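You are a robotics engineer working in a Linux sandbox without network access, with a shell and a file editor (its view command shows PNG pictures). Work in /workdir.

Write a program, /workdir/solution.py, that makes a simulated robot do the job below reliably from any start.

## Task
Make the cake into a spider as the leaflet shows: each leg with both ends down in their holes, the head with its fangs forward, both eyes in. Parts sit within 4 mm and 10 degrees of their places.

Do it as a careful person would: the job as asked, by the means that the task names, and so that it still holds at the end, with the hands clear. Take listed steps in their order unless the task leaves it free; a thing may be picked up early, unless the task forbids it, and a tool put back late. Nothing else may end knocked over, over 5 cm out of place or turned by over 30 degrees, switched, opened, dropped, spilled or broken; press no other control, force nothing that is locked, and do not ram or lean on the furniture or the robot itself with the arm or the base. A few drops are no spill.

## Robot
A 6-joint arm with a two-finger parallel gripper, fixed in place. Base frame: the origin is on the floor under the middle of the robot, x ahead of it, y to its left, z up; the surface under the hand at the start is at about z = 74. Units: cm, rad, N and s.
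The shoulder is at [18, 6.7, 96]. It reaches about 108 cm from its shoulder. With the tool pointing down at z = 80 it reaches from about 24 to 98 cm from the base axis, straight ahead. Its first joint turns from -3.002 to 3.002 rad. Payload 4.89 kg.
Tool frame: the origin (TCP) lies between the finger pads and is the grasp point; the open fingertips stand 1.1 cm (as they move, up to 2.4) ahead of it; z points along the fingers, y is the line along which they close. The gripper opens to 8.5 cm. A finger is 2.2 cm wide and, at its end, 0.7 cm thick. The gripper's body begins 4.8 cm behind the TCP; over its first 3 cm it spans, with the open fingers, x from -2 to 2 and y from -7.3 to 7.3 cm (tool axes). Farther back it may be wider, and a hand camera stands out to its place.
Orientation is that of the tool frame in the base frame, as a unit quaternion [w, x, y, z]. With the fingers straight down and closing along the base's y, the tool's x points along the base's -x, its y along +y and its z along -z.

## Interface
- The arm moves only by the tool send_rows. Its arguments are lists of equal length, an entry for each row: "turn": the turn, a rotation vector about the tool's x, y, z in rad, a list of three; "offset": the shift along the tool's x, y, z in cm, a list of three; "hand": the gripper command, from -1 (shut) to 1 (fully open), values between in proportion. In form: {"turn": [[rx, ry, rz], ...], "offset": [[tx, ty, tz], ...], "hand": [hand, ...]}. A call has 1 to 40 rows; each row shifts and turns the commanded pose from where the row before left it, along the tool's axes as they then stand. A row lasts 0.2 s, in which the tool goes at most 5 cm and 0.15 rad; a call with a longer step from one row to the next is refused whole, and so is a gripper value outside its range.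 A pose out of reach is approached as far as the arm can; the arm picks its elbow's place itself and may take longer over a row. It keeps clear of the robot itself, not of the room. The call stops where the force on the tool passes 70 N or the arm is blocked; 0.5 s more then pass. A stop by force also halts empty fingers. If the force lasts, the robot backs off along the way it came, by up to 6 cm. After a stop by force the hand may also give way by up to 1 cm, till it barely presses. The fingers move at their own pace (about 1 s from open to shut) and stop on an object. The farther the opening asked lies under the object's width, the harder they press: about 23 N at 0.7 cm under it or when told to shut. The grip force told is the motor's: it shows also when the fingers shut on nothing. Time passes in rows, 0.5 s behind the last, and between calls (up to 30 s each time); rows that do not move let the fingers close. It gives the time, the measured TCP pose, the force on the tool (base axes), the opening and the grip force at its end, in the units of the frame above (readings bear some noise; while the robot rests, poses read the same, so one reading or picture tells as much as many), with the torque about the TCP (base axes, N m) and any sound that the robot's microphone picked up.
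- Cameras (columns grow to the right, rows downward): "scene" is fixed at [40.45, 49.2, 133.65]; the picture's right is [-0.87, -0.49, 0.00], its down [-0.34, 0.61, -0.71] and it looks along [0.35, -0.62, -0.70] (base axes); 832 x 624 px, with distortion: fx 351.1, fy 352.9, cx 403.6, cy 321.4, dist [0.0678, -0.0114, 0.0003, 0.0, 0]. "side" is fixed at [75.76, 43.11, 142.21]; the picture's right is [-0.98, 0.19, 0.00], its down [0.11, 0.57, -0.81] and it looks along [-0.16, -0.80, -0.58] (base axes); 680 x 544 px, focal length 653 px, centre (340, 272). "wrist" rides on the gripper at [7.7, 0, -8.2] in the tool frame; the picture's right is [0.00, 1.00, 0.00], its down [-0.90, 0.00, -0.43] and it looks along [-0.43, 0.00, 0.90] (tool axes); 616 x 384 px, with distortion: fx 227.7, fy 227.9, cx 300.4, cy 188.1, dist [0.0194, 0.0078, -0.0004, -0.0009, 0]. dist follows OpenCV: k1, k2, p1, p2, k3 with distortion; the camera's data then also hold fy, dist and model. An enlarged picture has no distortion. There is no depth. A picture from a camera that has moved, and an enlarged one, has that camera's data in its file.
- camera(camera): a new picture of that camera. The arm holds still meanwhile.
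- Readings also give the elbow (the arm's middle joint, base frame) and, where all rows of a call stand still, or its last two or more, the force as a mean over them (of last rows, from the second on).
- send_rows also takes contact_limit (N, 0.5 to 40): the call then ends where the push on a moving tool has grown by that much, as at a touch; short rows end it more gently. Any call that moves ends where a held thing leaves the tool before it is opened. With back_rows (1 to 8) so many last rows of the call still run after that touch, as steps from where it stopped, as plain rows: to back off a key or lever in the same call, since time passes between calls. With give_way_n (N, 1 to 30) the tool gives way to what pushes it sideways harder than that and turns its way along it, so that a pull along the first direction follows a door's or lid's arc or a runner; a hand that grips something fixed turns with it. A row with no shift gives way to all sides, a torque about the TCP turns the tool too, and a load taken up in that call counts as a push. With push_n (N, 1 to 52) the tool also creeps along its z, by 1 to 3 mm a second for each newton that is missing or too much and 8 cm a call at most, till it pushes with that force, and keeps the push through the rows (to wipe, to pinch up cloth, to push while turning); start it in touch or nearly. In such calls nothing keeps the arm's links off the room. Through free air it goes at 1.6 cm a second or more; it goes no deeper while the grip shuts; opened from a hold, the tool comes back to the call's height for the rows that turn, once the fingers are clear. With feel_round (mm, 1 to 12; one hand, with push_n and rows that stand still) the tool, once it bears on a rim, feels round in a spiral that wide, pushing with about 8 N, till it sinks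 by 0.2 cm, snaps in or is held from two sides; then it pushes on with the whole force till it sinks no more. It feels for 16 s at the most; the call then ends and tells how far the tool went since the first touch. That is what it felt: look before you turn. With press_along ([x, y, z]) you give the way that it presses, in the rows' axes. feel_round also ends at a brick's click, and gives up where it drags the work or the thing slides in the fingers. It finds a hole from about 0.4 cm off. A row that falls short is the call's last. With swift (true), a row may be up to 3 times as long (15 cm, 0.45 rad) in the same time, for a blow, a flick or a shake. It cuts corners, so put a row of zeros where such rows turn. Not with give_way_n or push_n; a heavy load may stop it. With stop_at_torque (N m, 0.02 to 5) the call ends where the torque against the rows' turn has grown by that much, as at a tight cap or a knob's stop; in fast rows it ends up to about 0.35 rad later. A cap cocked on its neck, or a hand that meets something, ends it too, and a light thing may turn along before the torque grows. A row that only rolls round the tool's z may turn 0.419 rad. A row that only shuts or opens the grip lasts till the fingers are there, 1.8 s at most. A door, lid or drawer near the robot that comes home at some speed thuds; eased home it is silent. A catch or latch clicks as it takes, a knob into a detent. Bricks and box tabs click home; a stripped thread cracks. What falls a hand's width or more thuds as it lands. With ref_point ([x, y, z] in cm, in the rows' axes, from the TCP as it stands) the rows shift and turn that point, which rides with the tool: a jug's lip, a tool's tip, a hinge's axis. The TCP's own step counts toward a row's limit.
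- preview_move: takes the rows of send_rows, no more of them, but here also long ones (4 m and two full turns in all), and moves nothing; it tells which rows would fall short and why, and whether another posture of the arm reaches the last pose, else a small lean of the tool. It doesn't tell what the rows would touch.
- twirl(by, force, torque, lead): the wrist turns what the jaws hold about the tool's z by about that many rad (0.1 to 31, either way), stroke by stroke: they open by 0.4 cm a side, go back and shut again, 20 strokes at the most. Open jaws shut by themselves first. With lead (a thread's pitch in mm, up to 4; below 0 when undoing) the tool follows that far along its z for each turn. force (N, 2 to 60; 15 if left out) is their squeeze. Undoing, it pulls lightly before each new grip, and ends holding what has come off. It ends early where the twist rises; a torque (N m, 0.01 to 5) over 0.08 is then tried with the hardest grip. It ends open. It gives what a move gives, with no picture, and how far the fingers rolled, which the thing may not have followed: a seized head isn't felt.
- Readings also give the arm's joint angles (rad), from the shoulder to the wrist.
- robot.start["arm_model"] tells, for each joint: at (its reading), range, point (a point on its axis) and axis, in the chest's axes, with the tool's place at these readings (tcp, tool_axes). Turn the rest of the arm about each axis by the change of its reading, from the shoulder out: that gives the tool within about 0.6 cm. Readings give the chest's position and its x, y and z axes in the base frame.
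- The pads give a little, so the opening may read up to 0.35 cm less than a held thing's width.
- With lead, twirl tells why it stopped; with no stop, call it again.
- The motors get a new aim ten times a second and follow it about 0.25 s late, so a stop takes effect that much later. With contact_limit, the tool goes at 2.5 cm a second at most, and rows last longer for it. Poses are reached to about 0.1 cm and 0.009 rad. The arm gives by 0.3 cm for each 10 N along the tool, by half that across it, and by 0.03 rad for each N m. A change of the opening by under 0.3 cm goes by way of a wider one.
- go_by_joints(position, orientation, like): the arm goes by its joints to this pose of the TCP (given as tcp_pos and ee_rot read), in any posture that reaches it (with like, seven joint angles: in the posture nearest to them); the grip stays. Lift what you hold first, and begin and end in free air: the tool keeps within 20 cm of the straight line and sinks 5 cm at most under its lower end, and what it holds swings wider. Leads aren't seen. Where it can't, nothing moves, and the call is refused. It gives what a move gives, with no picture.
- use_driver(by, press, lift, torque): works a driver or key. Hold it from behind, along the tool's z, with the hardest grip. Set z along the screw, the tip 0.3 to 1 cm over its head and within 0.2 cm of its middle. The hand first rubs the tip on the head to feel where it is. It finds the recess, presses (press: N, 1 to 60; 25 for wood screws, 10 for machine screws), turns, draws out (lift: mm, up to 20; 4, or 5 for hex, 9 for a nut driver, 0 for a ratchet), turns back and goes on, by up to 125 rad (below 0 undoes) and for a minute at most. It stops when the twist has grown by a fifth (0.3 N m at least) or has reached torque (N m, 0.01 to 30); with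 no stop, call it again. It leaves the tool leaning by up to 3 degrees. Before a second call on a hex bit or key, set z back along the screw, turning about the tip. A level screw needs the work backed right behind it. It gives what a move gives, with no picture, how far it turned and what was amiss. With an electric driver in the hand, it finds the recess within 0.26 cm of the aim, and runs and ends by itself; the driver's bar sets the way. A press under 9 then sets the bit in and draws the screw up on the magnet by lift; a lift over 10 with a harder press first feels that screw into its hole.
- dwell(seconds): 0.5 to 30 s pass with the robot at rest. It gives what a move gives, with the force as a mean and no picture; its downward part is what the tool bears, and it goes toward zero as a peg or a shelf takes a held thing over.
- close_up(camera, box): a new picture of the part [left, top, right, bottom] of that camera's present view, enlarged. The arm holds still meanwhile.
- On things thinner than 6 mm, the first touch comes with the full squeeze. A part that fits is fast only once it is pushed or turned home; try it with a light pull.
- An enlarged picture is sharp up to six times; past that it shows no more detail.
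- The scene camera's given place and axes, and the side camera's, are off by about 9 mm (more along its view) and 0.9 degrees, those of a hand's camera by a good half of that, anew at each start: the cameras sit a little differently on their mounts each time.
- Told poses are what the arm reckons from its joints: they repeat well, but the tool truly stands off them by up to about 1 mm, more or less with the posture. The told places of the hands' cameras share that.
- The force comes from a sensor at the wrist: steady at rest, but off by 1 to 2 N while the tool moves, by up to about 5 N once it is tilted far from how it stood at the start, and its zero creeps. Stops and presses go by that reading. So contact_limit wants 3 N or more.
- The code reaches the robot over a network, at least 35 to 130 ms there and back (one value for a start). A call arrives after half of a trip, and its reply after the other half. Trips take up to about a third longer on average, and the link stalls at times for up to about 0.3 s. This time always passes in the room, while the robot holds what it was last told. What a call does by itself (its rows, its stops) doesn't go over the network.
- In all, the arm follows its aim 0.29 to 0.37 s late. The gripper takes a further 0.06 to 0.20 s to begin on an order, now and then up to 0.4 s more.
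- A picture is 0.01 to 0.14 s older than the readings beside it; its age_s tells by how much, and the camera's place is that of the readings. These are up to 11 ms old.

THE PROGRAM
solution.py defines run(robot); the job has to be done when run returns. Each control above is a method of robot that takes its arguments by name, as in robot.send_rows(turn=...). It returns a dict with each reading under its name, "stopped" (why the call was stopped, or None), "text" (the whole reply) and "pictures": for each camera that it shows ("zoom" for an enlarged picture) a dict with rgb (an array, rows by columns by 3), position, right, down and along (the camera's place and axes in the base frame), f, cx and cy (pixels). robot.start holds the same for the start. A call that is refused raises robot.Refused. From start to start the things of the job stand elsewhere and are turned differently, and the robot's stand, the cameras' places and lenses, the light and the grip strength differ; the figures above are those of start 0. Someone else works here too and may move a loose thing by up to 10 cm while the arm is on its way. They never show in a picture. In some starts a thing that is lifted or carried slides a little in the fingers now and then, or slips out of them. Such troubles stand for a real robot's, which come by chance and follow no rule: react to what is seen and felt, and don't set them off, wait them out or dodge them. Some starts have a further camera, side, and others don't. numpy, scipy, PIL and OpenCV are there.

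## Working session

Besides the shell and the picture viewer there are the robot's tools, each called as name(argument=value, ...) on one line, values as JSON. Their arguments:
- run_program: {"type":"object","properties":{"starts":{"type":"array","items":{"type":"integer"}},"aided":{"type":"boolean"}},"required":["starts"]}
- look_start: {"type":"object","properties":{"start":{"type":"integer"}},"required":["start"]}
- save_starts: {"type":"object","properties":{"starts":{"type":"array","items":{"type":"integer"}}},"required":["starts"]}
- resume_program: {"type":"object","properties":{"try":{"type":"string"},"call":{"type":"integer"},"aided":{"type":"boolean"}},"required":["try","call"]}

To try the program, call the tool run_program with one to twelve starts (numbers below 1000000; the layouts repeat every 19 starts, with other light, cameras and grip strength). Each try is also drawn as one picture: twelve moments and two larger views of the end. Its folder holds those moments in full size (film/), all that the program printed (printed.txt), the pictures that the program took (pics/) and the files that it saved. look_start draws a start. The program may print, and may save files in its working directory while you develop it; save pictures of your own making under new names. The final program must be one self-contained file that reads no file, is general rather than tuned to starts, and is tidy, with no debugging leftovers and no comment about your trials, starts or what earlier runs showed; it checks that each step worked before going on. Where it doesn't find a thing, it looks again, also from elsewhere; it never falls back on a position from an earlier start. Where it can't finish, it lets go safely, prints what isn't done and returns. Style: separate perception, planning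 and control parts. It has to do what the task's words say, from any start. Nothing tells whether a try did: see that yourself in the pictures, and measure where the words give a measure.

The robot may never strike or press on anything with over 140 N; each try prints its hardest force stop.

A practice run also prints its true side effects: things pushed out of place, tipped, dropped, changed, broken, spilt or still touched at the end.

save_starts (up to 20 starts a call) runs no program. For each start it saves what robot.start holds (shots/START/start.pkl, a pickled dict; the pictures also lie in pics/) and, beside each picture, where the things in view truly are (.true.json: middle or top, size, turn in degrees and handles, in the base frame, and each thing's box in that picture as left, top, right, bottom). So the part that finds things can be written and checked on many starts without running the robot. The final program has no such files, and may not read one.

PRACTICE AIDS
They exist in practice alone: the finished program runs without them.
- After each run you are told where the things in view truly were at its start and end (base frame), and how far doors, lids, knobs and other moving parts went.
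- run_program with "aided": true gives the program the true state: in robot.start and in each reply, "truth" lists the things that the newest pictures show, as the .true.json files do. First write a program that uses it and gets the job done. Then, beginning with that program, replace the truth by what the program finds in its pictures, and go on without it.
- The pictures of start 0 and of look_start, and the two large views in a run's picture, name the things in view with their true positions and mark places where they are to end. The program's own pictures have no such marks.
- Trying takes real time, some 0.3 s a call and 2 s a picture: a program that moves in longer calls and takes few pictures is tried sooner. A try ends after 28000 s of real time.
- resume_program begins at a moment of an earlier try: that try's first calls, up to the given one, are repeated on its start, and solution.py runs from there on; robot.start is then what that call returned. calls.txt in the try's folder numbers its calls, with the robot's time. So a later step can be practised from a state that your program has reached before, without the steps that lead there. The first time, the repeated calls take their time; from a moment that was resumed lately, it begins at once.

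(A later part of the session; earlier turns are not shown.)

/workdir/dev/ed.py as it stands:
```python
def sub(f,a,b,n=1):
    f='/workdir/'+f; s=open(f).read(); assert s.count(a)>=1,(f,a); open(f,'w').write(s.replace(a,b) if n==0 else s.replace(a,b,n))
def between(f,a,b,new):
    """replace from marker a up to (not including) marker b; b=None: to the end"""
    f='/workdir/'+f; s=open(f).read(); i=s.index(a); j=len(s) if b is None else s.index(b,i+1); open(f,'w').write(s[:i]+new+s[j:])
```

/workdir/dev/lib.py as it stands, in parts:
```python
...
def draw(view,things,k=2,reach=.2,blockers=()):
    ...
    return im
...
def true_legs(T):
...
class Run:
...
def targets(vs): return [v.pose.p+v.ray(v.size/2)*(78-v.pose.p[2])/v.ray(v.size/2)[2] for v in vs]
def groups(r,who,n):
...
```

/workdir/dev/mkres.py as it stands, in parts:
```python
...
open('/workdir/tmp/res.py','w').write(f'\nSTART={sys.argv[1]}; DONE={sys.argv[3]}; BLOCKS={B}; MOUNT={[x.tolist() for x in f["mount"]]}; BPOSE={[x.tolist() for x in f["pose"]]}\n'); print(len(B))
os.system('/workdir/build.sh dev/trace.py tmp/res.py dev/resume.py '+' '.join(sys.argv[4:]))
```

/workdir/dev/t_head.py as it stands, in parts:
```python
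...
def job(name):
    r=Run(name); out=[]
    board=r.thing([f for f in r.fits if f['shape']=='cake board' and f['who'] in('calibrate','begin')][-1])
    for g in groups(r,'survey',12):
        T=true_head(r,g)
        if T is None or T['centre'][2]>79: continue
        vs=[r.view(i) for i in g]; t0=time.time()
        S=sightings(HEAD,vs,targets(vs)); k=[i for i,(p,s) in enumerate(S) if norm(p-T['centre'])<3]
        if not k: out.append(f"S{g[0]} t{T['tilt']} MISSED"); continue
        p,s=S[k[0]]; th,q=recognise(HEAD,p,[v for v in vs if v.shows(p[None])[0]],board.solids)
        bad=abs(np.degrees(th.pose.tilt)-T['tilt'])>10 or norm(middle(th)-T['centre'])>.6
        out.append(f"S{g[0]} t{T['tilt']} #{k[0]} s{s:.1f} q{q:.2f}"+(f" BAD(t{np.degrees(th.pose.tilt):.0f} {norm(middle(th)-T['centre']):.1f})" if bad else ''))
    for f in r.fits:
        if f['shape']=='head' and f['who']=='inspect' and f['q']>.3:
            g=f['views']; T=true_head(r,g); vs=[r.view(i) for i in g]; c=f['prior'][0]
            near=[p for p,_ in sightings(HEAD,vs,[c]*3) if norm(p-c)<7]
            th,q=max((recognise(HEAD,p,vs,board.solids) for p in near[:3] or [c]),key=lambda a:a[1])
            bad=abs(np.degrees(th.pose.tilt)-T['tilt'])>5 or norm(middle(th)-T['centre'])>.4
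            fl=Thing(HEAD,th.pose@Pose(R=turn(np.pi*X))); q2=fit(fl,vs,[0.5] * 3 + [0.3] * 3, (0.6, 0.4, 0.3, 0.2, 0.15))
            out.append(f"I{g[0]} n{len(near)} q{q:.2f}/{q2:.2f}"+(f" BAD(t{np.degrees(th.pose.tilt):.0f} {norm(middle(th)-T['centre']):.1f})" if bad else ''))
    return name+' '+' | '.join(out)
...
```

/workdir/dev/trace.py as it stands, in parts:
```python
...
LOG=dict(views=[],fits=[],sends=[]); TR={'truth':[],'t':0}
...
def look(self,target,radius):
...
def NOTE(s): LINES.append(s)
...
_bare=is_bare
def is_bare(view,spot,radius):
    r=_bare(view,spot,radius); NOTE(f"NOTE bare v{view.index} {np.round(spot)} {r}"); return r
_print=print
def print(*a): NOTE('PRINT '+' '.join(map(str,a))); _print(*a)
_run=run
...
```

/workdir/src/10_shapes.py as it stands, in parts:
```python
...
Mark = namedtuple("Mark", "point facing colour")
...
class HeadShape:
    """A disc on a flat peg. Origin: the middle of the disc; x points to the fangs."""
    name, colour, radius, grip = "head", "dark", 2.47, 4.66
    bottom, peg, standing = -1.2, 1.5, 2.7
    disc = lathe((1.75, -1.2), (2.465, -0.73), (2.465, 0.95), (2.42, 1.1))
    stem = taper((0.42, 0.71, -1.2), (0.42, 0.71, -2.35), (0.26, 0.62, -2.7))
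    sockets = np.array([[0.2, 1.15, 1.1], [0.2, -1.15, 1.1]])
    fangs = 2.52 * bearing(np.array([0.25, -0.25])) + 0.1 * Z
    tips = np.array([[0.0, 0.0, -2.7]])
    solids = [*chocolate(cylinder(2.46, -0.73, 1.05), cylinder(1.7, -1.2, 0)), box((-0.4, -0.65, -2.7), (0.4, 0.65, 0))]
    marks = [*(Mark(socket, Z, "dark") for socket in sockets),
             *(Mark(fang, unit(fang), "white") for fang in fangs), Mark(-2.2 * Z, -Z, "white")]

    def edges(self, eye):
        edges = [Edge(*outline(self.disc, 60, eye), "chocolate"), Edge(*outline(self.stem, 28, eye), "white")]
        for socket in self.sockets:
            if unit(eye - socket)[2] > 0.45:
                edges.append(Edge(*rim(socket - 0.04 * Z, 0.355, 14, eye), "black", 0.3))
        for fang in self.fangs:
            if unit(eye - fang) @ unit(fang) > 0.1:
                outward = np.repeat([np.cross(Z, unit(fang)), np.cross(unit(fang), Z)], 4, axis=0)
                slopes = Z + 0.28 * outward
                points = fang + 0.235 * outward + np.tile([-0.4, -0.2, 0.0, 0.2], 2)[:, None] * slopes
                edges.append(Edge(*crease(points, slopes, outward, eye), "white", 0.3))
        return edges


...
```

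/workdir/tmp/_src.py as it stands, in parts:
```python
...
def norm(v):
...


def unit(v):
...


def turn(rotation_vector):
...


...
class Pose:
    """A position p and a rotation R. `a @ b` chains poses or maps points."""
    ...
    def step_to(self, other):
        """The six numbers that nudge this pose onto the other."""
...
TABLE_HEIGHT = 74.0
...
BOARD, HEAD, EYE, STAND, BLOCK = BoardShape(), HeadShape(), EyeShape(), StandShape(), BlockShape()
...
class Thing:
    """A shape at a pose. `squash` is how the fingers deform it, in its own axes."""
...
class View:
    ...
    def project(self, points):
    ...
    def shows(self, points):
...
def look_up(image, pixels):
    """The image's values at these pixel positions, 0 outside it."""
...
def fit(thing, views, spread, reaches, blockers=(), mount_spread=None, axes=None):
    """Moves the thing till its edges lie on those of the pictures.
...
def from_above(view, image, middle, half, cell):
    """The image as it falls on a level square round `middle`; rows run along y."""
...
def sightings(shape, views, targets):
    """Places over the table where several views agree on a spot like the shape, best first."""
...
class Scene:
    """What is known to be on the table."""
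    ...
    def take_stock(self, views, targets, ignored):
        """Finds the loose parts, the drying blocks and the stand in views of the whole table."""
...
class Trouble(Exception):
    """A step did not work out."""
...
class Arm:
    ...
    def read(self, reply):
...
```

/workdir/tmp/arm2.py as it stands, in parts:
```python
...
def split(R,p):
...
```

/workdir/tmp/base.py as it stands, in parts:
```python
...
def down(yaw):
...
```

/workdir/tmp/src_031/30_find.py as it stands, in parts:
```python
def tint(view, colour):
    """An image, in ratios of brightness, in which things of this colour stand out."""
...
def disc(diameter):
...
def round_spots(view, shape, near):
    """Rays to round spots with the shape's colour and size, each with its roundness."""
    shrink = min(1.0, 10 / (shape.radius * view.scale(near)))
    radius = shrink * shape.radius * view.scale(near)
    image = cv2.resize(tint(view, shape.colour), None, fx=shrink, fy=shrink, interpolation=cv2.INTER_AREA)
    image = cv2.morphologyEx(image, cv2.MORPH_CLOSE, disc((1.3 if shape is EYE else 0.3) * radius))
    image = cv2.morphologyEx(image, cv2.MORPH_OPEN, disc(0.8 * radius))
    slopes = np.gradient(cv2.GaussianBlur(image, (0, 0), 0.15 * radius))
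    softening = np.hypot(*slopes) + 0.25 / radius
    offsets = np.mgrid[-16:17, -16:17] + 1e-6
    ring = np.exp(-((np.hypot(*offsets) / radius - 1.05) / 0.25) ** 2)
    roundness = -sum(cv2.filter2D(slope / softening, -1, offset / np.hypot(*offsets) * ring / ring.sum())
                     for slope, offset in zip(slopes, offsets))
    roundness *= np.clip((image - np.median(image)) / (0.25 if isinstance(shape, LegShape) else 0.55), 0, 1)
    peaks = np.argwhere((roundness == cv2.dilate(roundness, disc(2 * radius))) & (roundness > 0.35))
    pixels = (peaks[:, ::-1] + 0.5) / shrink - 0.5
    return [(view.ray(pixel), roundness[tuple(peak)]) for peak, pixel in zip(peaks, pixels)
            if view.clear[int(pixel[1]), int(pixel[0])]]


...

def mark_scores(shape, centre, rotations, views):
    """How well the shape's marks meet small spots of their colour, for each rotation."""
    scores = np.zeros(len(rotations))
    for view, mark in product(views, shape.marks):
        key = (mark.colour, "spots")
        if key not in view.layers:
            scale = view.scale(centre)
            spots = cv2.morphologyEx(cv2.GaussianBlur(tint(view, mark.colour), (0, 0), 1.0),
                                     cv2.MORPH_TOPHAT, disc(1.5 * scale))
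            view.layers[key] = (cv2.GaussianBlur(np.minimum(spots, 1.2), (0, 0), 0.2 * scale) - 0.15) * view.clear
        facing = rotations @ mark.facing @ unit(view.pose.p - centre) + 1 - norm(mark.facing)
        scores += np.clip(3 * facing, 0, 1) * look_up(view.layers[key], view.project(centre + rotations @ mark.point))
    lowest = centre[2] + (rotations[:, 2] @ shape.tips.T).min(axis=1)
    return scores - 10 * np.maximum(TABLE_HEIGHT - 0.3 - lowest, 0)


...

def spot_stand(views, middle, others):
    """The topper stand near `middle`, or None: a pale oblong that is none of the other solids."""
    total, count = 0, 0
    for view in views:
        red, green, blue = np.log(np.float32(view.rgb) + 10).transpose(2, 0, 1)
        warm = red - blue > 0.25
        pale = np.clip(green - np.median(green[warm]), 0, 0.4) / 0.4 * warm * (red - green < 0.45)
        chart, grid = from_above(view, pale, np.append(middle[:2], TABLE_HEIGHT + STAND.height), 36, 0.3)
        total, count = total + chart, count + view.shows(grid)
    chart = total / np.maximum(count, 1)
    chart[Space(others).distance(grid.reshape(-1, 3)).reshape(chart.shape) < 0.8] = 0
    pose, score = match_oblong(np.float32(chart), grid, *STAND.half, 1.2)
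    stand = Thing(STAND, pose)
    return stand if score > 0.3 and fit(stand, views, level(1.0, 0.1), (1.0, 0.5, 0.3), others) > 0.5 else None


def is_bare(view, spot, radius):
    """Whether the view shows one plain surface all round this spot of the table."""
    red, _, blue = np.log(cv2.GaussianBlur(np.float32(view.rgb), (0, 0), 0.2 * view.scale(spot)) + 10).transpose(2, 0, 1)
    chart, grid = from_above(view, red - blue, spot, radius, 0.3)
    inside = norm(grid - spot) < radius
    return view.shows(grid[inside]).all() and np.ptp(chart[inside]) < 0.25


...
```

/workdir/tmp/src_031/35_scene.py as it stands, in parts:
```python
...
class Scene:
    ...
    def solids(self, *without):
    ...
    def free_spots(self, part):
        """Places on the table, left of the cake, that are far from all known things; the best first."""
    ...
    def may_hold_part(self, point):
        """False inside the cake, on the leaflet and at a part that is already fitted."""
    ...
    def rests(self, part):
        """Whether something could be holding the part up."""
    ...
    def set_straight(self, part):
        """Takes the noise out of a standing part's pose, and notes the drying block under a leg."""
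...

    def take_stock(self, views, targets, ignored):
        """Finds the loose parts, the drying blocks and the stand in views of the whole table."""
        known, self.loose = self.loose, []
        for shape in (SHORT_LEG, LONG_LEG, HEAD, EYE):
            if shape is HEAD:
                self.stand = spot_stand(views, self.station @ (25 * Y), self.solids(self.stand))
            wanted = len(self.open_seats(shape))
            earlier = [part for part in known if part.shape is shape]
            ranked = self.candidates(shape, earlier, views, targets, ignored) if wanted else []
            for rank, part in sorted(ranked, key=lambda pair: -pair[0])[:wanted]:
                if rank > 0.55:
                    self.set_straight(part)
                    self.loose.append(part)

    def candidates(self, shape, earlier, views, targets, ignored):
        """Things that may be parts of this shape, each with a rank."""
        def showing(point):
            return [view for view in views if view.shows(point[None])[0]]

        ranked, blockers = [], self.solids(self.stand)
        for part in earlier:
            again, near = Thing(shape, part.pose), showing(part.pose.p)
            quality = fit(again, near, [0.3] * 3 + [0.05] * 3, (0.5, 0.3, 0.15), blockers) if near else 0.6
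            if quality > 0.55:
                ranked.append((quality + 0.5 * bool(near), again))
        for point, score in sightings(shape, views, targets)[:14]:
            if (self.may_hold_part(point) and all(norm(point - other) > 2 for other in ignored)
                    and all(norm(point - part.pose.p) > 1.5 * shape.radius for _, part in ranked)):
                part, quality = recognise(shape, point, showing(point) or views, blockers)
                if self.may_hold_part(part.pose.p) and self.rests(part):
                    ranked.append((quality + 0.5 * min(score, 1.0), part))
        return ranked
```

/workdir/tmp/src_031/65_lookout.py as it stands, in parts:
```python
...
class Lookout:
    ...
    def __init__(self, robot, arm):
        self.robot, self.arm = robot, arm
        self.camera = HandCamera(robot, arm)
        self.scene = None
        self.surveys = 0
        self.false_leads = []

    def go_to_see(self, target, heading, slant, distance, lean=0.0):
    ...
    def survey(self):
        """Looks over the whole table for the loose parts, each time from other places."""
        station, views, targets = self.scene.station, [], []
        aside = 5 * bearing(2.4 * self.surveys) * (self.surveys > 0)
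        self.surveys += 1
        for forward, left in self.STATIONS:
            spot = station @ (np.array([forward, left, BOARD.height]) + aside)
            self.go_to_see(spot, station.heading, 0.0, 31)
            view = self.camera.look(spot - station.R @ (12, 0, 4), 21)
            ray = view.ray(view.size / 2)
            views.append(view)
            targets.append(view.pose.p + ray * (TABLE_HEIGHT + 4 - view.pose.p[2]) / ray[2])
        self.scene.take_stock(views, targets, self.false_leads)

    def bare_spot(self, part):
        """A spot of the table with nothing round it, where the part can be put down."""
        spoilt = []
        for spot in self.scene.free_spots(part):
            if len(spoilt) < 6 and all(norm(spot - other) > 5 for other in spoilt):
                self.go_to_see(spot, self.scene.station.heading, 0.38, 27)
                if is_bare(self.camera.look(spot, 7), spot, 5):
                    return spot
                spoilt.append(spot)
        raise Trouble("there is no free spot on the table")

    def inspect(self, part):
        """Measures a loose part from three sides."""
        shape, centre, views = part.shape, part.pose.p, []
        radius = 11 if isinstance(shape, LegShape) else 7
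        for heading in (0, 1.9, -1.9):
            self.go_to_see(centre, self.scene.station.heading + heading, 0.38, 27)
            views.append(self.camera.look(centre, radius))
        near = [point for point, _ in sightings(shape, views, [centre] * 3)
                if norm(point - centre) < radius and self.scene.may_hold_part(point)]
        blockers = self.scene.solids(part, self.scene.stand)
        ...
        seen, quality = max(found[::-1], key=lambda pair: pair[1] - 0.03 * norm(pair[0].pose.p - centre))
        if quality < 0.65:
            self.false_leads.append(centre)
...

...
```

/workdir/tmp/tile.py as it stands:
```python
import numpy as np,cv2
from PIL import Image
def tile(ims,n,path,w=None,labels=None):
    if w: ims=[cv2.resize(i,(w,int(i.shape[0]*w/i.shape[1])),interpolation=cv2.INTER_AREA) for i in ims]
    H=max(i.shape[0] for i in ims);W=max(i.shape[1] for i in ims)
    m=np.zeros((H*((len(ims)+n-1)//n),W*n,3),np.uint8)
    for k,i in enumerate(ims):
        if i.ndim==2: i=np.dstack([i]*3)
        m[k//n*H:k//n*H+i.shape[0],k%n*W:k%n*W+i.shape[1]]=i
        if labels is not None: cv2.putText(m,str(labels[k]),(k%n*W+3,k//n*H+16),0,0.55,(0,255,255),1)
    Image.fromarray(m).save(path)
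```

View /workdir/tmp/a.png

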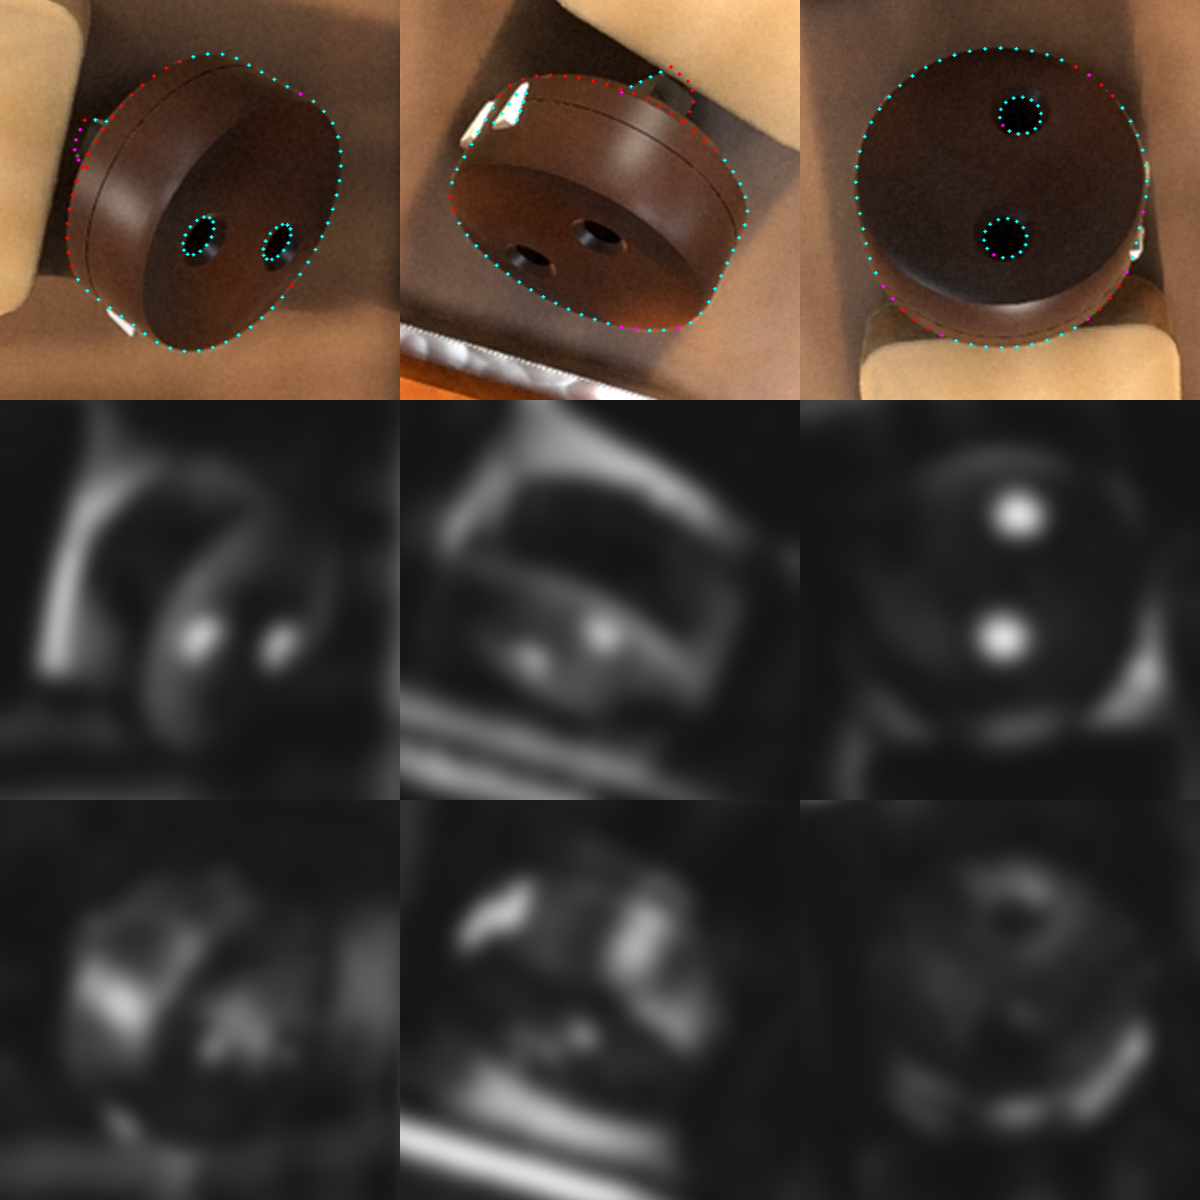

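```bash
cd /workdir; python - <<'E'
import sys; sys.path.insert(0,'dev')
from ed import *
between('src/30_find.py','def mark_scores','def spot_stand','''def mark_scores(shape, centres, rotations, views):
    """How well the shape's marks meet small spots of their colour, for each centre and rotation."""
    scores = np.zeros(len(rotations))
    for view, mark in product(views, shape.marks):
        key = (mark.colour, "spots")
        if key not in view.layers:
            scale = view.scale(centres[0])
            spots = cv2.morphologyEx(cv2.GaussianBlur(tint(view, mark.colour), (0, 0), 1.0),
                                     cv2.MORPH_TOPHAT, disc(1.5 * scale))
            view.layers[key] = (cv2.GaussianBlur(np.minimum(spots, 1.2), (0, 0), 0.2 * scale) - 0.15) * view.clear
        facing = rotations @ mark.facing @ unit(view.pose.p - centres[0]) + 1 - norm(mark.facing)
        scores += np.clip(3 * facing, 0, 1) * look_up(view.layers[key], view.project(centres + rotations @ mark.point))
    lowest = centres[:, 2] + (rotations[:, 2] @ shape.tips.T).min(axis=1)
    return scores - 10 * np.maximum(TABLE_HEIGHT - 0.3 - lowest, 0)


def likely_poses(shape, centre, views):
    """A few poses near this centre, unlike each other, in which the shape's marks best meet the views."""
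    chance = np.random.default_rng(0)
    doubt = np.array([0.5, 0.5, 1.0] if shape is HEAD else [0.01] * 3)    # the head is as dark as its shadow
    turns = Rotation.from_quat(chance.normal(size=(30000 if shape is HEAD else 12000, 4)))
    shifts = chance.normal(size=(len(turns), 3))
    for wobble in (0.12, 0.08, 0.04, 0.0):
        scores = mark_scores(shape, centre + doubt * shifts, turns.as_matrix(), views) - 0.1 * norm(shifts) ** 2
        kept = np.repeat(np.argsort(-scores)[:400], 10 if wobble else 1)
        turns = Rotation.from_rotvec(chance.normal(0, wobble, (len(kept), 3))) * turns[kept]
        shifts = shifts[kept] + chance.normal(0, 2 * wobble, (len(kept), 3))
    poses = [Pose(*pair) for pair in zip(centre + doubt * shifts, turns.as_matrix())]
    marks = np.array([pose @ [mark.point for mark in shape.marks] for pose in poses])
    unlike, best = np.ones(len(poses), bool), []
    while unlike.any() and len(best) < 4:
        best.append(poses[unlike.argmax()])
        unlike &= norm(marks - marks[unlike.argmax()]).max(axis=1) > 0.8
    return best


def recognise(shape, centre, views, blockers=()):
    """The pose, turned any way, in which the shape best fits the views; and how well."""
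    fits = []
    for pose in likely_poses(shape, centre, views):
        thing = Thing(shape, pose)
        fits.append((thing, fit(thing, views, [0.5] * 3 + [0.3] * 3, (0.6, 0.4, 0.3, 0.2, 0.15), blockers)))
        if fits[-1][1] > 0.9:
            break
    return max(fits, key=lambda pair: pair[1])


''')
sub('dev/t_head.py',"    board=r.thing(","    if len(r.log['views'])<20: return name\n    board=r.thing(")
sub('src/30_find.py',"disc((1.3 if shape is EYE else 0.3) * radius)","disc({EYE: 1.3, HEAD: 0.6}.get(shape, 0.3) * radius)")
E
export OMP_NUM_THREADS=1 OPENBLAS_NUM_THREADS=1; time python dev/t_head.py '025_*' '027_*' '031_*'
```

```text
025_start19 S6 t45 #0 s2.2 q0.63 | I65 n1 q0.72/0.42
025_start22 S6 t0 #0 s1.9 q0.93 | I65 n1 q0.91/0.66
025_start23 S6 t44 #0 s2.0 q0.37 BAD(t31 0.9) | I65 n1 q0.78/0.48
025_start25 S6 t0 #0 s2.6 q0.91 | I66 n1 q0.93/0.67
025_start26 S6 t44 #1 s1.2 q0.75 | I71 n1 q0.86/0.53
025_start27 S6 t0 #0 s1.6 q0.96 | S56 t0 #0 s1.0 q0.99 | I83 n1 q0.90/0.65
025_start29 S6 t0 #0 s1.4 q0.84 | I65 n1 q0.82/0.54
025_start30 S6 t0 #0 s1.5 q0.94 | S70 t45 #1 s1.0 q0.98 | I66 n1 q0.90/0.64 | I82 n1 q0.88/0.62
025_start31 S6 t0 #0 s2.1 q0.90 | I67 n1 q0.91/0.69
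025_start32 S6 t0 #0 s1.9 q0.94 | I65 n1 q0.93/0.66
027_start11 S7 t0 #0 s1.5 q0.94 | I68 n1 q0.90/0.66
027_start2 S6 t0 #0 s2.5 q0.95 | S63 t0 #0 s2.5 q0.96 | I97 n1 q0.93/0.67
027_start30 S6 t0 #0 s1.6 q0.94 | I65 n1 q0.90/0.64
027_start33 S6 t0 #0 s2.1 q0.93 | I65 n1 q0.95/0.67
027_start34 S6 t0 #0 s2.1 q0.92 | I64 n1 q0.93/0.68
027_start35
027_start36 S6 t44 #0 s1.5 q0.75 | S70 t44 #0 s1.7 q0.79 | I82 n1 q0.89/0.58
027_start37 S6 t46 #0 s1.7 q0.84 | I66 n1 q0.87/0.51
027_start38 S6 t45 #0 s2.7 q0.71 | I64 n1 q0.78/0.46
027_start39 S6 t0 #0 s1.3 q0.95 | I65 n1 q0.88/0.61
027_start40 S6 t0 #0 s2.0 q0.92 | I65 n1 q0.93/0.67
027_start41 S7 t0 #0 s2.2 q0.89 | I66 n1 q0.92/0.67
031_start11 S6 t0 #0 s1.4 q0.93 | I68 n1 q0.90/0.65
031_start35 S6 t0 #0 s1.8 q0.91 | I66 n1 q0.94/0.69
031_start42 S6 t44 #0 s1.6 q0.76 | I68 n1 q0.80/0.48
031_start43 S6 t0 #0 s2.2 q0.93 | I67 n1 q0.91/0.66
031_start44 S6 t0 #0 s2.6 q0.87 | I65 n1 q0.93/0.65
031_start45 S6 t44 #0 s1.5 q0.88 | I65 n1 q0.90/0.62
031_start46 S6 t0 #0 s1.7 q0.94 | I64 n1 q0.89/0.64
031_start47 S6 t0 #0 s2.2 q0.90 | S77 t180 #0 s2.3 q0.38 BAD(t57 1.3) | S92 t180 #0 s1.6 q0.42 BAD(t52 1.4) | S107 t180 #0 s2.6 q0.35 BAD(t61 1.4) | S119 t180 #0 s1.8 q0.29 BAD(t73 1.4) | I66 n1 q0.90/0.66 | I89 n1 q0.30/0.36 BAD(t47 1.0)
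031_start48 S6 t0 #0 s1.3 q0.89 | I65 n1 q0.89/0.61
031_start49 S6 t0 #0 s1.5 q0.93 | I65 n1 q0.91/0.68
031_start50 S6 t0 #0 s2.0 q0.91 | I64 n1 q0.91/0.68
031_start51 S6 t0 #0 s1.8 q0.94 | I64 n1 q0.94/0.67
real	0m25.565s
user	0m48.747s
sys	0m0.623s
```

```bash
cd /workdir; cat > tmp/v.py <<'E'
exec(open('dev/lib.py').read())
r=Run('031_start47'); vs=[r.view(i) for i in (89,90,91)]
good=max(((fit(th:=Thing(HEAD,Pose([26.4,-61.9,75.1],turn(h*Z)@turn(np.pi*X))),vs,[.5]*3+[.3]*3,(.6,.4,.3,.2,.15)),th) for h in np.radians(np.arange(0,360,20))),key=lambda a:a[0])[1]
c=good.pose.p; print(c,np.degrees(good.pose.tilt))
S=sightings(HEAD,vs,[c]*3); print(S[0])
P=likely_poses(HEAD,S[0][0],vs)+[good.pose]; print([round(np.degrees(x.tilt)) for x in P],mark_scores(HEAD,np.array([x.p for x in P]),np.array([x.R for x in P]),vs))
ims=[]
for v in vs:
    c=(v.project(good.pose.p)*2).astype(int); ims.append(draw(v,[Thing(HEAD,P[0])],2,.15)[max(c[1]-200,0):c[1]+200,c[0]-200:c[0]+200])
for col in ('dark','white'):
  for v in vs:
    c=(v.project(good.pose.p)*2).astype(int); ims.append(np.dstack([cv2.resize(np.uint8(np.clip(v.layers[(col,'spots')]*200+50,0,255)),None,fx=2,fy=2)]*3)[max(c[1]-200,0):c[1]+200,c[0]-200:c[0]+200])
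tile(ims,3,'tmp/a.png')
E
python tmp/v.py
```

```text
[ 26.395 -61.887  75.367] 179.6651802332602
(array([ 26.563, -61.903,  74.909]), np.float64(1.4288516683259498))
[92, 88, 77, 75, 180] [6.027 5.789 5.679 5.609 3.75 ]
```

View /workdir/tmp/a.png

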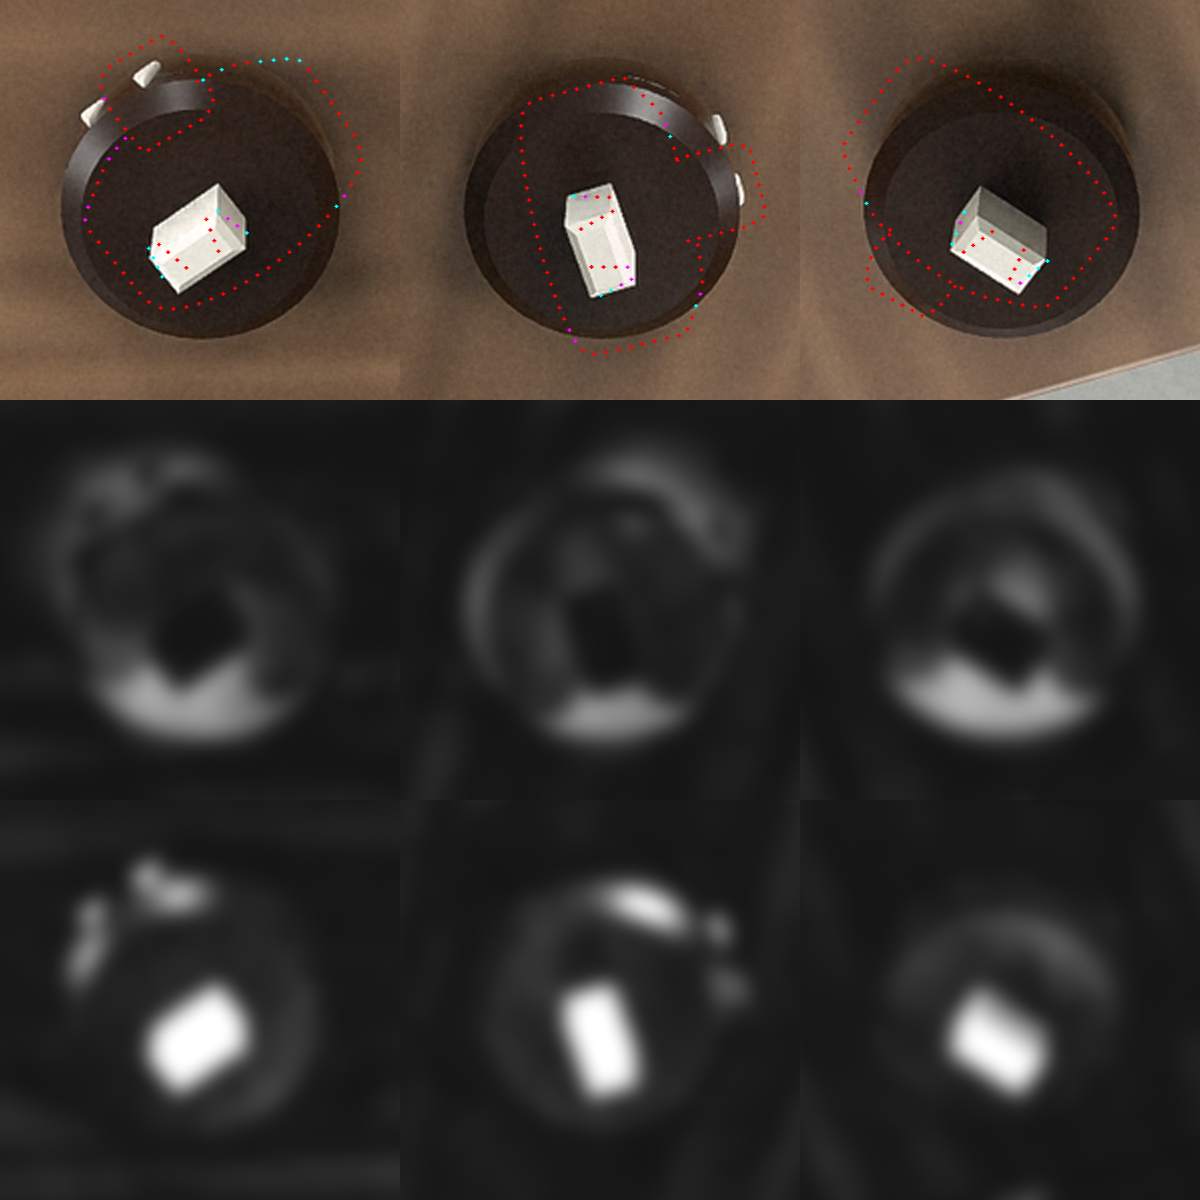

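```bash
cd /workdir; python - <<'E'
import sys; sys.path.insert(0,'dev')
from ed import *
between('src/30_find.py','def likely_poses','def spot_stand','''def likely_poses(shape, centre, views, tilts):
    """Two unlike poses near this centre, with a tilt in this range, in which the marks best meet the views."""
    chance = np.random.default_rng(0)
    doubt = np.array([0.5, 0.5, 1.0] if shape is HEAD else [0.01] * 3)    # the head is as dark as its shadow
    angles = chance.uniform((0, tilts[0], 0), (2 * np.pi, tilts[1], 2 * np.pi), (10000 if shape is HEAD else 4000, 3))
    turns, shifts = Rotation.from_euler("ZYZ", angles), chance.normal(size=angles.shape)
    for wobble in (0.12, 0.08, 0.04, 0.0):
        scores = mark_scores(shape, centre + doubt * shifts, turns.as_matrix(), views) - 0.1 * norm(shifts) ** 2
        kept = np.repeat(np.argsort(-scores)[:200], 10 if wobble else 1)
        turns = Rotation.from_rotvec(chance.normal(0, wobble, (len(kept), 3))) * turns[kept]
        shifts = shifts[kept] + chance.normal(0, 2 * wobble, (len(kept), 3))
    poses = [Pose(*pair) for pair in zip(centre + doubt * shifts, turns.as_matrix())]
    marks = np.array([pose @ [mark.point for mark in shape.marks] for pose in poses])
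    unlike = np.flatnonzero(norm(marks - marks[0]).max(axis=1) > 0.8)
    return [poses[index] for index in (0, *unlike[:1])]


def recognise(shape, centre, views, blockers=()):
    """The pose, turned any way, in which the shape best fits the views; and how well."""
    fits = []
    for tilts in ((0, 0.3), (0.3, 1.1), (1.1, 2.4), (2.7, np.pi)):
        for pose in likely_poses(shape, centre, views, tilts):
            thing = Thing(shape, pose)
            fits.append((thing, fit(thing, views, [0.5] * 3 + [0.3] * 3, (0.6, 0.4, 0.3, 0.2, 0.15), blockers)))
            if fits[-1][1] > 0.9:
                return fits[-1]
    return max(fits, key=lambda pair: pair[1])


''')
sub('src/10_shapes.py','''             *(Mark(fang, unit(fang), "white") for fang in fangs), Mark(-2.2 * Z, -Z, "white")]''','''             *(Mark(fang, unit(fang), "white") for fang in fangs),
             *(Mark(side * Y - 2.3 * Z, -Z, "white") for side in (0.5, -0.5))]''')
E
export OMP_NUM_THREADS=1 OPENBLAS_NUM_THREADS=1; time python dev/t_head.py '025_*' '027_*' '031_*' | awk '/BAD|MISS|q0.[0-7]|start47/'
```

```text
025_start19 S6 t45 #0 s2.2 q0.63 | I65 n1 q0.71/0.41
025_start23 S6 t44 #0 s2.0 q0.65 | I65 n1 q0.78/0.49
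025_start26 S6 t44 #1 s1.2 q0.75 | I71 n1 q0.86/0.54
027_start36 S6 t44 #0 s1.5 q0.75 | S70 t44 #0 s1.7 q0.79 | I82 n1 q0.89/0.58
027_start38 S6 t45 #0 s2.7 q0.70 | I64 n1 q0.78/0.46
031_start42 S6 t44 #0 s1.6 q0.77 | I68 n1 q0.80/0.50
031_start47 S6 t0 #0 s2.2 q0.90 | S77 t180 #0 s2.2 q0.91 | S92 t180 #0 s1.6 q0.91 | S107 t180 #0 s2.6 q0.92 | S119 t180 #0 s1.8 q0.86 | I66 n1 q0.90/0.65 | I89 n1 q0.81/0.52
real	0m32.021s
user	1m0.314s
sys	0m0.477s
```

```bash
cd /workdir; cat > dev/t_stock.py <<'E'
exec(open('dev/lib.py').read())
from multiprocessing import Pool
def job(name):
    r=Run(name); out=[]
    if len(r.log['views'])<20: return name
    board=r.thing([f for f in r.fits if f['shape']=='cake board' and f['who'] in('calibrate','begin')][-1])
    g=groups(r,'survey',12)[0]; T=[]
    for i in g:
        for t in r.log['views'][i]['truth']:
            if t['centre'] not in [o['centre'] for o in T]: T.append(t)
    vs=[r.view(i) for i in g]; t0=time.time(); sc=Scene(board); sc.take_stock(vs,targets(vs),[])
    out.append(f'{time.time()-t0:.0f}s')
    for l in true_legs(T):
        k=[p for p in sc.loose if p.shape is l.shape and norm(p.pose.p-l.pose.p)<.4 and norm(p.pose.step_to(l.pose)[3:])<.06]
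        if not k: out.append('LEG MISSED')
    for t in T:
        sh=HEAD if 'head' in t['name'] else EYE if 'eye' in t['name'] else None
        if sh:
            k=[p for p in sc.loose if p.shape is sh and norm(p.pose.p-t['centre'])<1.3]
            if not k: out.append(f'{sh.name} MISSED')
            elif abs(np.degrees(k[0].pose.tilt)-t['tilt'])>10: out.append(f"{sh.name} t{t['tilt']} as {np.degrees(k[0].pose.tilt):.0f}")
    for f in r.fits:
        if f['shape']=='eye' and f['who']=='inspect':
            g=f['views']; vs=[r.view(i) for i in g]; c=f['prior'][0]
            T=[t for i in g for t in r.log['views'][i]['truth'] if 'eye' in t['name'] and norm(np.array(t['centre'])-c)<2]
            near=[p for p,_ in sightings(EYE,vs,[c]*3) if norm(p-c)<2]
            th,q=max((recognise(EYE,p,vs,board.solids) for p in near[:3] or [c]),key=lambda a:a[1])
            out.append(f"e{q:.2f}"+(' none' if not T else f" t{T[0]['tilt']} as {np.degrees(th.pose.tilt):.0f}" if abs(np.degrees(th.pose.tilt)-T[0]['tilt'])>5 else ''))
    return name+' '+' | '.join(out)
names=[n.split('/')[-1] for p in sys.argv[1:] for n in sorted(glob.glob('runs/'+p))]
with Pool(2) as P:
    for l in P.imap(job,names): print(l,flush=True)
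E
export OMP_NUM_THREADS=1 OPENBLAS_NUM_THREADS=1; time python dev/t_stock.py '025_*' '027_*' '031_*'
```

```text
025_start19 31s | e0.95 | e0.98
025_start22 26s | e0.99 | e0.99
025_start23 32s | e0.97 | e1.00
025_start25 33s | e0.96 | e0.93
025_start26 26s | e0.97 | e0.99
025_start27 24s | e0.99 | e1.00
025_start29 19s | e0.98 | e0.97
025_start30 26s | e0.97 | e1.00 | e0.97 | e0.97 | e1.00
025_start31 26s | e0.98 | e1.00
025_start32 25s | e0.99 | e1.00
027_start11 24s | e0.95 | e1.00 | e0.95 | e0.98 | e0.97 | e1.00 | e1.00 | e1.00 | e1.00 | e0.97 | e1.00 | e1.00 | e1.00
027_start2 27s | e1.00 | e0.98
027_start30 27s | e0.94 | e1.00 | e0.96 | e0.98
027_start33 20s | e0.99 | e0.99
027_start34 26s | e0.98 | e1.00
027_start35
027_start36 20s | e0.96 | e0.93
027_start37 21s | e0.98 | e0.98
027_start38 27s | e0.99 | e1.00
027_start39 27s | e0.98 | e1.00
027_start40 32s | e0.97 | e0.94
027_start41 25s | e1.00 | e1.00
031_start11 23s | e0.95 | e1.00 | e0.96 | e0.99 | e0.99 | e0.97 | e0.98 | e0.97
031_start35 24s | e0.93 | e0.99
031_start42 31s | e1.00 | e1.00
031_start43 26s | e0.98 | e1.00
031_start44 22s | e0.98 | e0.96
031_start45 19s | e0.99 | e1.00
031_start46 23s | e0.99 | e1.00
031_start47 21s
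031_start48 20s | e0.99 | e0.99
031_start49 24s | e0.93 | e1.00 | e0.93 | e0.99 | e0.99 | e0.98 | e1.00 | e0.99
031_start50 24s | e0.98 | e1.00
031_start51 24s | e0.97 | e1.00
real	7m18.505s
user	14m1.535s
sys	0m12.121s
```

```bash
cd /workdir; ls runs | cut -d_ -f1 | uniq -c | tr '\n' ' '; echo; grep -h "opening 4\.[0-9]* ->" runs/*/trace.txt | awk '{print $2,$4,$5}' | sort | uniq -c | awk '{printf "%s:%s>%s,%s  ",$1,$2,$3,$4}'; echo; for d in runs/01[0-9]*; do echo "== $d: $(head -c 600 $d/printed.txt | tr '\n' '|')"; done | cut -c1-700; python dev/brief.py '027_*' '031_*' | grep -E "^(H|SH) t" | cut -c1-150
```

```text
      1 002       1 003       1 004       1 005       1 006       1 007      12 008       2 009       1 010       4 011       1 012       8 013       2 014       2 015       2 016       1 017       2 018       4 020       2 021       1 022       1 023       1 024      10 025       1 026      12 027       1 028       2 029       2 030      12 031 
1:4.04>4.0,sq=0.1  2:4.04>4.05,sq=0.1  3:4.04>4.07,sq=0.0  2:4.04>4.07,sq=0.1  2:4.05>4.07,sq=0.1  1:4.56>4.61,sq=2.6  1:4.56>4.65,sq=1.6  1:4.56>4.65,sq=1.7  1:4.66>4.52,sq=1.7  1:4.66>4.59,sq=1.3  1:4.66>4.59,sq=2.4  1:4.66>4.6,sq=0.9  1:4.66>4.64,sq=1.8  1:4.66>4.67,sq=0.6  1:4.66>4.67,sq=0.7  1:4.66>4.67,sq=0.9  1:4.66>4.67,sq=1.2  1:4.66>4.67,sq=1.4  2:4.66>4.68,sq=0.0  2:4.66>4.68,sq=0.1  3:4.66>4.68,sq=1.0  1:4.66>4.68,sq=1.2  1:4.66>4.68,sq=1.5  1:4.66>4.68,sq=1.7  1:4.66>4.68,sq=2.0  1:4.66>4.69,sq=0.6  1:4.66>4.69,sq=1.8  1:4.66>4.71,sq=1.1  1:4.66>4.71,sq=1.4  1:4.66>4.72,sq=0.3  2:4.66>4.72,sq=0.7  1:4.66>4.72,sq=1.4  1:4.66>4.72,sq=1.5  1:4.66>4.73,sq=0.8  1:4.66>4.73,sq=1.2  1:4.66>4.73,sq=1.3  1:4.66>4.74,sq=0.5  1:4.66>4.75,sq=1.0  1:4.66>4.75,sq=4.0  1:4.66>4.76,sq=1.3  1:4.66>4.77,sq=4.0  1:4.66>4.81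,sq=2.5  1:4.66>4.83,sq=2.3  1:4.66>4.91,sq=5.5  1:4.66>4.97,sq=1.7  
== runs/010_start2: | B short leg [ 36.8 -50.3  83.8] width 1.02|    1.72/0.0/64.3s 1.48/2.2/1.2s rest 1.48/2.4/0.9s up 1.48/2.9/1.8s 1.48/3.1/1.0s down 3.0 2.67/0.0/3.2s width 1.02|    1.68/0.1/8.5s 1.44/3.0/1.7s rest 1.44/3.3/0.9s up 1.44/2.8/1.8s 1.44/3.2/1.0s down 3.3 2.67/0.1/3.1s width 1.02||TEXT t: 100.0|tcp_pos: [36.74, -50.27, 85.21]|ee_rot: [-0.001, 0.345, 0.938, 0.0]|ft_force: [0.0, -0.1, 0.7]|mean force: [0.1, -0.14, 0.89]|torque: [0.01, -0.01, 0.03]|opening: 1.32|finger_force: 0.0|joint angles: [-1.25, 0.424, 0.0, 1.848, 2.271, 1.574, -0.545]|elbow: [12.2, -16.41, 134.69]|joints allow a turn about th
== runs/011_start1: 
== runs/011_start2: 
== runs/011_start6: 
== runs/011_start8: 
== runs/012_start2: 
== runs/013_start1: 
== runs/013_start10: 
== runs/013_start13: 
== runs/013_start14: 
== runs/013_start2: 
== runs/013_start5: 
== runs/013_start6: 
== runs/013_start9: 
== runs/014_start5: 
== runs/014_start9: 
== runs/015_start5: 
== runs/015_start9: 
== runs/016_start5: 
== runs/016_start9: 
== runs/017_start5: 
== runs/018_start2: 
== runs/018_start5: 
H t446 c251 L0: F0.94 h93 h87 h87 SLIP h91 NO[-0.11 -0.06 0.96] h91 stop h66 OK
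H t629 c334 L0: F0.94 h94 h94 h86 h95 OK
H t438 c241 L0: F1.18 h93 h92 h96 h95 OK
H t437 c235 L0: F1.14 h93 h88 h89 SLIP h88 NO[-0.07 0. 0.86] h87 stop h80 OK
H t431 c232 L0: F1.18 h94 h96 h95 h95 OK
H t492 c274 L23: F1.74 h86 h98 h96 h90 OK
H t449 c243 L23: F1.24 h85 h56(v71 0.0,0.0,0.0 r0,0,0) h85(v72 -0.1,0.0,-0.6 r-1,-1,1) h89 SLIP h89 NO[-0.04 -0.05 0.98] h89 w67(v75 0.0,0.0,-0.0) sto
H t419 c232 L23: F0.98 h73 h75 h92 SLIP h58(v71 -0.0,-0.0,0.3 r5,6,-1) NO[0.01 0.01 0.21] h63 stop h60 OK
H t453 c241 L0: F1.18 h83 h97 h94 h95 OK
H t437 c234 L0: F1.52 h89 h78 h89 SLIP h86 OK
H t439 c243 L0: SLIP SLIP F2.44 h97 h94 w64(v71 0.0,-0.0,0.0) h96 SLIP h100 OK
H t447 c246 L0: F1.32 h93 h95 h98 SLIP h93 OK
H t441 c237 L0: F1.36 h93 h74 h93 SLIP h73 OK
H t460 c261 L23: F1.04 h85 h89 h88 SLIP h78 OK
H t456 c246 L0: F1.08 h88 h89 h92 h95 OK
H t442 c234 L0: SLIP SLIP F2.44 h89 h94 h96 SLIP h97 NO[-0.03 -0.02 1.05] h98 stop h84(v74 -0.0,-0.0,0.2 r-0,-1,-2) OK
H t424 c234 L23: F1.50 h89 h82 h89 h86 OK
H t429 c232 L0: F1.16 h97 h94 h92 h87 OK
SH t448 c249 L45: F1.00 h100 h0(v76 0.0,0.0,0.0 r0,0,0)
H t432 c234 L0: SLIP F0.90 h95 h95 h93 stop h91(v72 0.0,-0.0,0.2 r0,-0,-0) OK
H t439 c243 L0: F1.34 h96 h91 h91 SLIP h93 OK
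H t420 c232 L0: F1.62 h90 h90 h88 SLIP h89(v71 0.0,-0.0,-0.9 r-0,-0,-1) OK
H t439 c232 L0: SLIP F1.90 h93 h88 h95 h88 OK
```

```bash
cd /workdir; python - <<'E'
import sys; sys.path.insert(0,'dev')
from ed import *
between('src/30_find.py','def is_bare','Match = ','''def is_bare(view, spot, part):
    """Whether the view shows one plain surface, but for this part, all round the spot of the table."""
    if "hue" not in view.layers:
        smooth = np.log(cv2.GaussianBlur(np.float32(view.rgb), (0, 0), 0.2 * view.scale(spot)) + 10)
        view.layers["hue"] = smooth[..., 0] - smooth[..., 2]
    chart, grid = from_above(view, view.layers["hue"], spot, 5, 0.3)
    aside = norm(np.cross(part.pose.p - view.pose.p, unit(grid - view.pose.p)))
    inside = (norm(grid - spot) < 5) & (aside > norm(part.shape.tips).max() + 0.7)
    return inside.any() and view.shows(grid[inside]).all() and np.ptp(chart[inside]) < 0.25


''')
between('src/65_lookout.py','    def bare_spot','    def inspect','''    def bare_spot(self, part):
        """A spot of the table with nothing round it, where the part can be put down."""
        spots = self.scene.free_spots(part)
        spots.sort(key=lambda spot: not any(is_bare(view, spot, part) for view in self.overview))
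        for spot in spots[:10]:
            self.go_to_see(spot, self.scene.station.heading, 0.38, 27)
            if is_bare(self.camera.look(spot, 7), spot, part):
                return spot
        raise Trouble("there is no free spot on the table")

''')
sub('src/65_lookout.py','        self.surveys = 0\n','        self.overview = []      # the views of the latest survey\n        self.surveys = 0\n')
sub('src/65_lookout.py','        self.scene.take_stock(views, targets, self.false_leads)','        self.overview = views\n        self.scene.take_stock(views, targets, self.false_leads)')
sub('src/65_lookout.py','if quality < 0.65:','if quality < 0.58:')
sub('src/35_scene.py','def take_stock(self, views, targets, ignored):','def take_stock(self, views, targets, false_leads):')
between('src/35_scene.py','            ranked = self.candidates','    def candidates','''            ranked = []
            for rank, part in self.candidates(shape, earlier, views, targets) if wanted else ():
                ranked.append((rank - 0.3 * sum(norm(part.pose.p - lead) < 2 for lead in false_leads), part))
                if sum(rank > 1.2 for rank, _ in ranked) == wanted:
                    break
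            for rank, part in sorted(ranked, key=lambda pair: -pair[0])[:wanted]:
                if rank > 0.55:
                    self.set_straight(part)
                    self.loose.append(part)

''')
between('src/35_scene.py','    def candidates',None,'''    def candidates(self, shape, earlier, views, targets):
        """Things that may be parts of this shape, each with a rank."""
        def showing(point):
            return [view for view in views if view.shows(point[None])[0]]

        taken, blockers = [], self.solids(self.stand)
        for part in earlier:
            again, near = Thing(shape, part.pose), showing(part.pose.p)
            quality = fit(again, near, [0.3] * 3 + [0.05] * 3, (0.5, 0.3, 0.15), blockers) if near else 0.6
            if quality > 0.55:
                taken.append(again.pose.p)
                yield quality + 0.5 * bool(near), again
        for point, score in sightings(shape, views, targets)[:14]:
            if self.may_hold_part(point) and all(norm(point - other) > 1.5 * shape.radius for other in taken):
                part, quality = recognise(shape, point, showing(point) or views, blockers)
                if self.may_hold_part(part.pose.p) and self.rests(part):
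                    taken.append(part.pose.p)
                    yield quality + 0.5 * min(score, 1.0), part
''')
sub('dev/trace.py','''def is_bare(view,spot,radius):
    r=_bare(view,spot,radius); NOTE(f"NOTE bare v{view.index} {np.round(spot)} {r}"); return r''','''def is_bare(view,spot,radius):
    r=_bare(view,spot,radius)
    if LOG['views'][view.index]['who']!='survey': NOTE(f"NOTE bare v{view.index} {np.round(spot)} {r}")
    return r''')
E
cat > tmp/v.py <<'E'
exec(open('dev/lib.py').read())
for name in ['031_start47','031_start11','031_start49','031_start42','031_start43','031_start44','031_start45','031_start46','031_start48','031_start50','031_start51','027_start33','027_start36']:
    r=Run(name)
    board=r.thing([f for f in r.fits if f['shape']=='cake board' and f['who'] in('calibrate','begin')][-1])
    g=groups(r,'survey',12)[0]; vs=[r.view(i) for i in g]; t0=time.time(); sc=Scene(board); sc.take_stock(vs,targets(vs),[]); t1=time.time()
    part=[p for p in sc.loose if p.shape is EYE][0]
    S=sc.free_spots(part); ok=[i for i,s in enumerate(S) if any(is_bare(v,s,part) for v in vs)]
    print(name,len(sc.loose),f'{t1-t0:.0f}s {time.time()-t1:.1f}s',len(S),ok[:12],[np.round(S[i][:2]).tolist() for i in ok[:4]])
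E
python tmp/v.py
```

```text
031_start47 11 13s 0.1s 24 [12, 19, 20, 22, 23] [[18.0, -50.0], [21.0, -47.0], [21.0, -52.0], [23.0, -45.0]]
031_start11 11 12s 0.1s 22 [6, 10, 11, 13, 17, 18, 19, 20] [[27.0, -72.0], [29.0, -74.0], [25.0, -70.0], [27.0, -68.0]]
031_start49 11 13s 0.1s 22 [6, 10, 11, 13, 17, 18, 19, 20] [[27.0, -72.0], [29.0, -74.0], [25.0, -70.0], [27.0, -68.0]]
031_start42 11 12s 0.1s 21 [11, 14, 15, 17, 19, 20] [[22.0, -60.0], [35.0, -73.0], [37.0, -71.0], [24.0, -62.0]]
031_start43 11 11s 0.1s 14 [13] [[18.0, -84.0]]
031_start44 11 15s 0.1s 17 [6, 7, 10, 13, 14, 15] [[28.0, -61.0], [25.0, -63.0], [30.0, -63.0], [32.0, -61.0]]
031_start45 11 13s 0.1s 24 [13, 16, 17, 20, 21, 22] [[10.0, -69.0], [8.0, -67.0], [12.0, -72.0], [14.0, -74.0]]
031_start46 11 12s 0.1s 14 [4, 5, 8, 9, 10, 11] [[34.0, -80.0], [32.0, -78.0], [30.0, -76.0], [37.0, -78.0]]
031_start48 11 12s 0.2s 32 [0, 4, 18, 20, 22, 23, 24, 25, 26, 27, 28, 30] [[21.0, -59.0], [18.0, -57.0], [23.0, -61.0], [25.0, -63.0]]
031_start50 11 11s 0.1s 18 [8, 11, 16] [[18.0, -64.0], [21.0, -61.0], [23.0, -59.0]]
031_start51 11 13s 0.1s 27 [17, 18, 19, 20, 21, 22, 23, 25, 26] [[15.0, -67.0], [17.0, -69.0], [28.0, -80.0], [25.0, -78.0]]
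027_start33 11 13s 0.2s 26 [9, 14, 17, 18, 19, 20, 21, 22, 23] [[2.0, -66.0], [6.0, -70.0], [13.0, -72.0], [11.0, -70.0]]
027_start36 11 14s 0.1s 29 [12, 18, 19, 20, 21, 22, 24, 26, 27] [[18.0, -71.0], [21.0, -73.0], [23.0, -75.0], [21.0, -69.0]]
```

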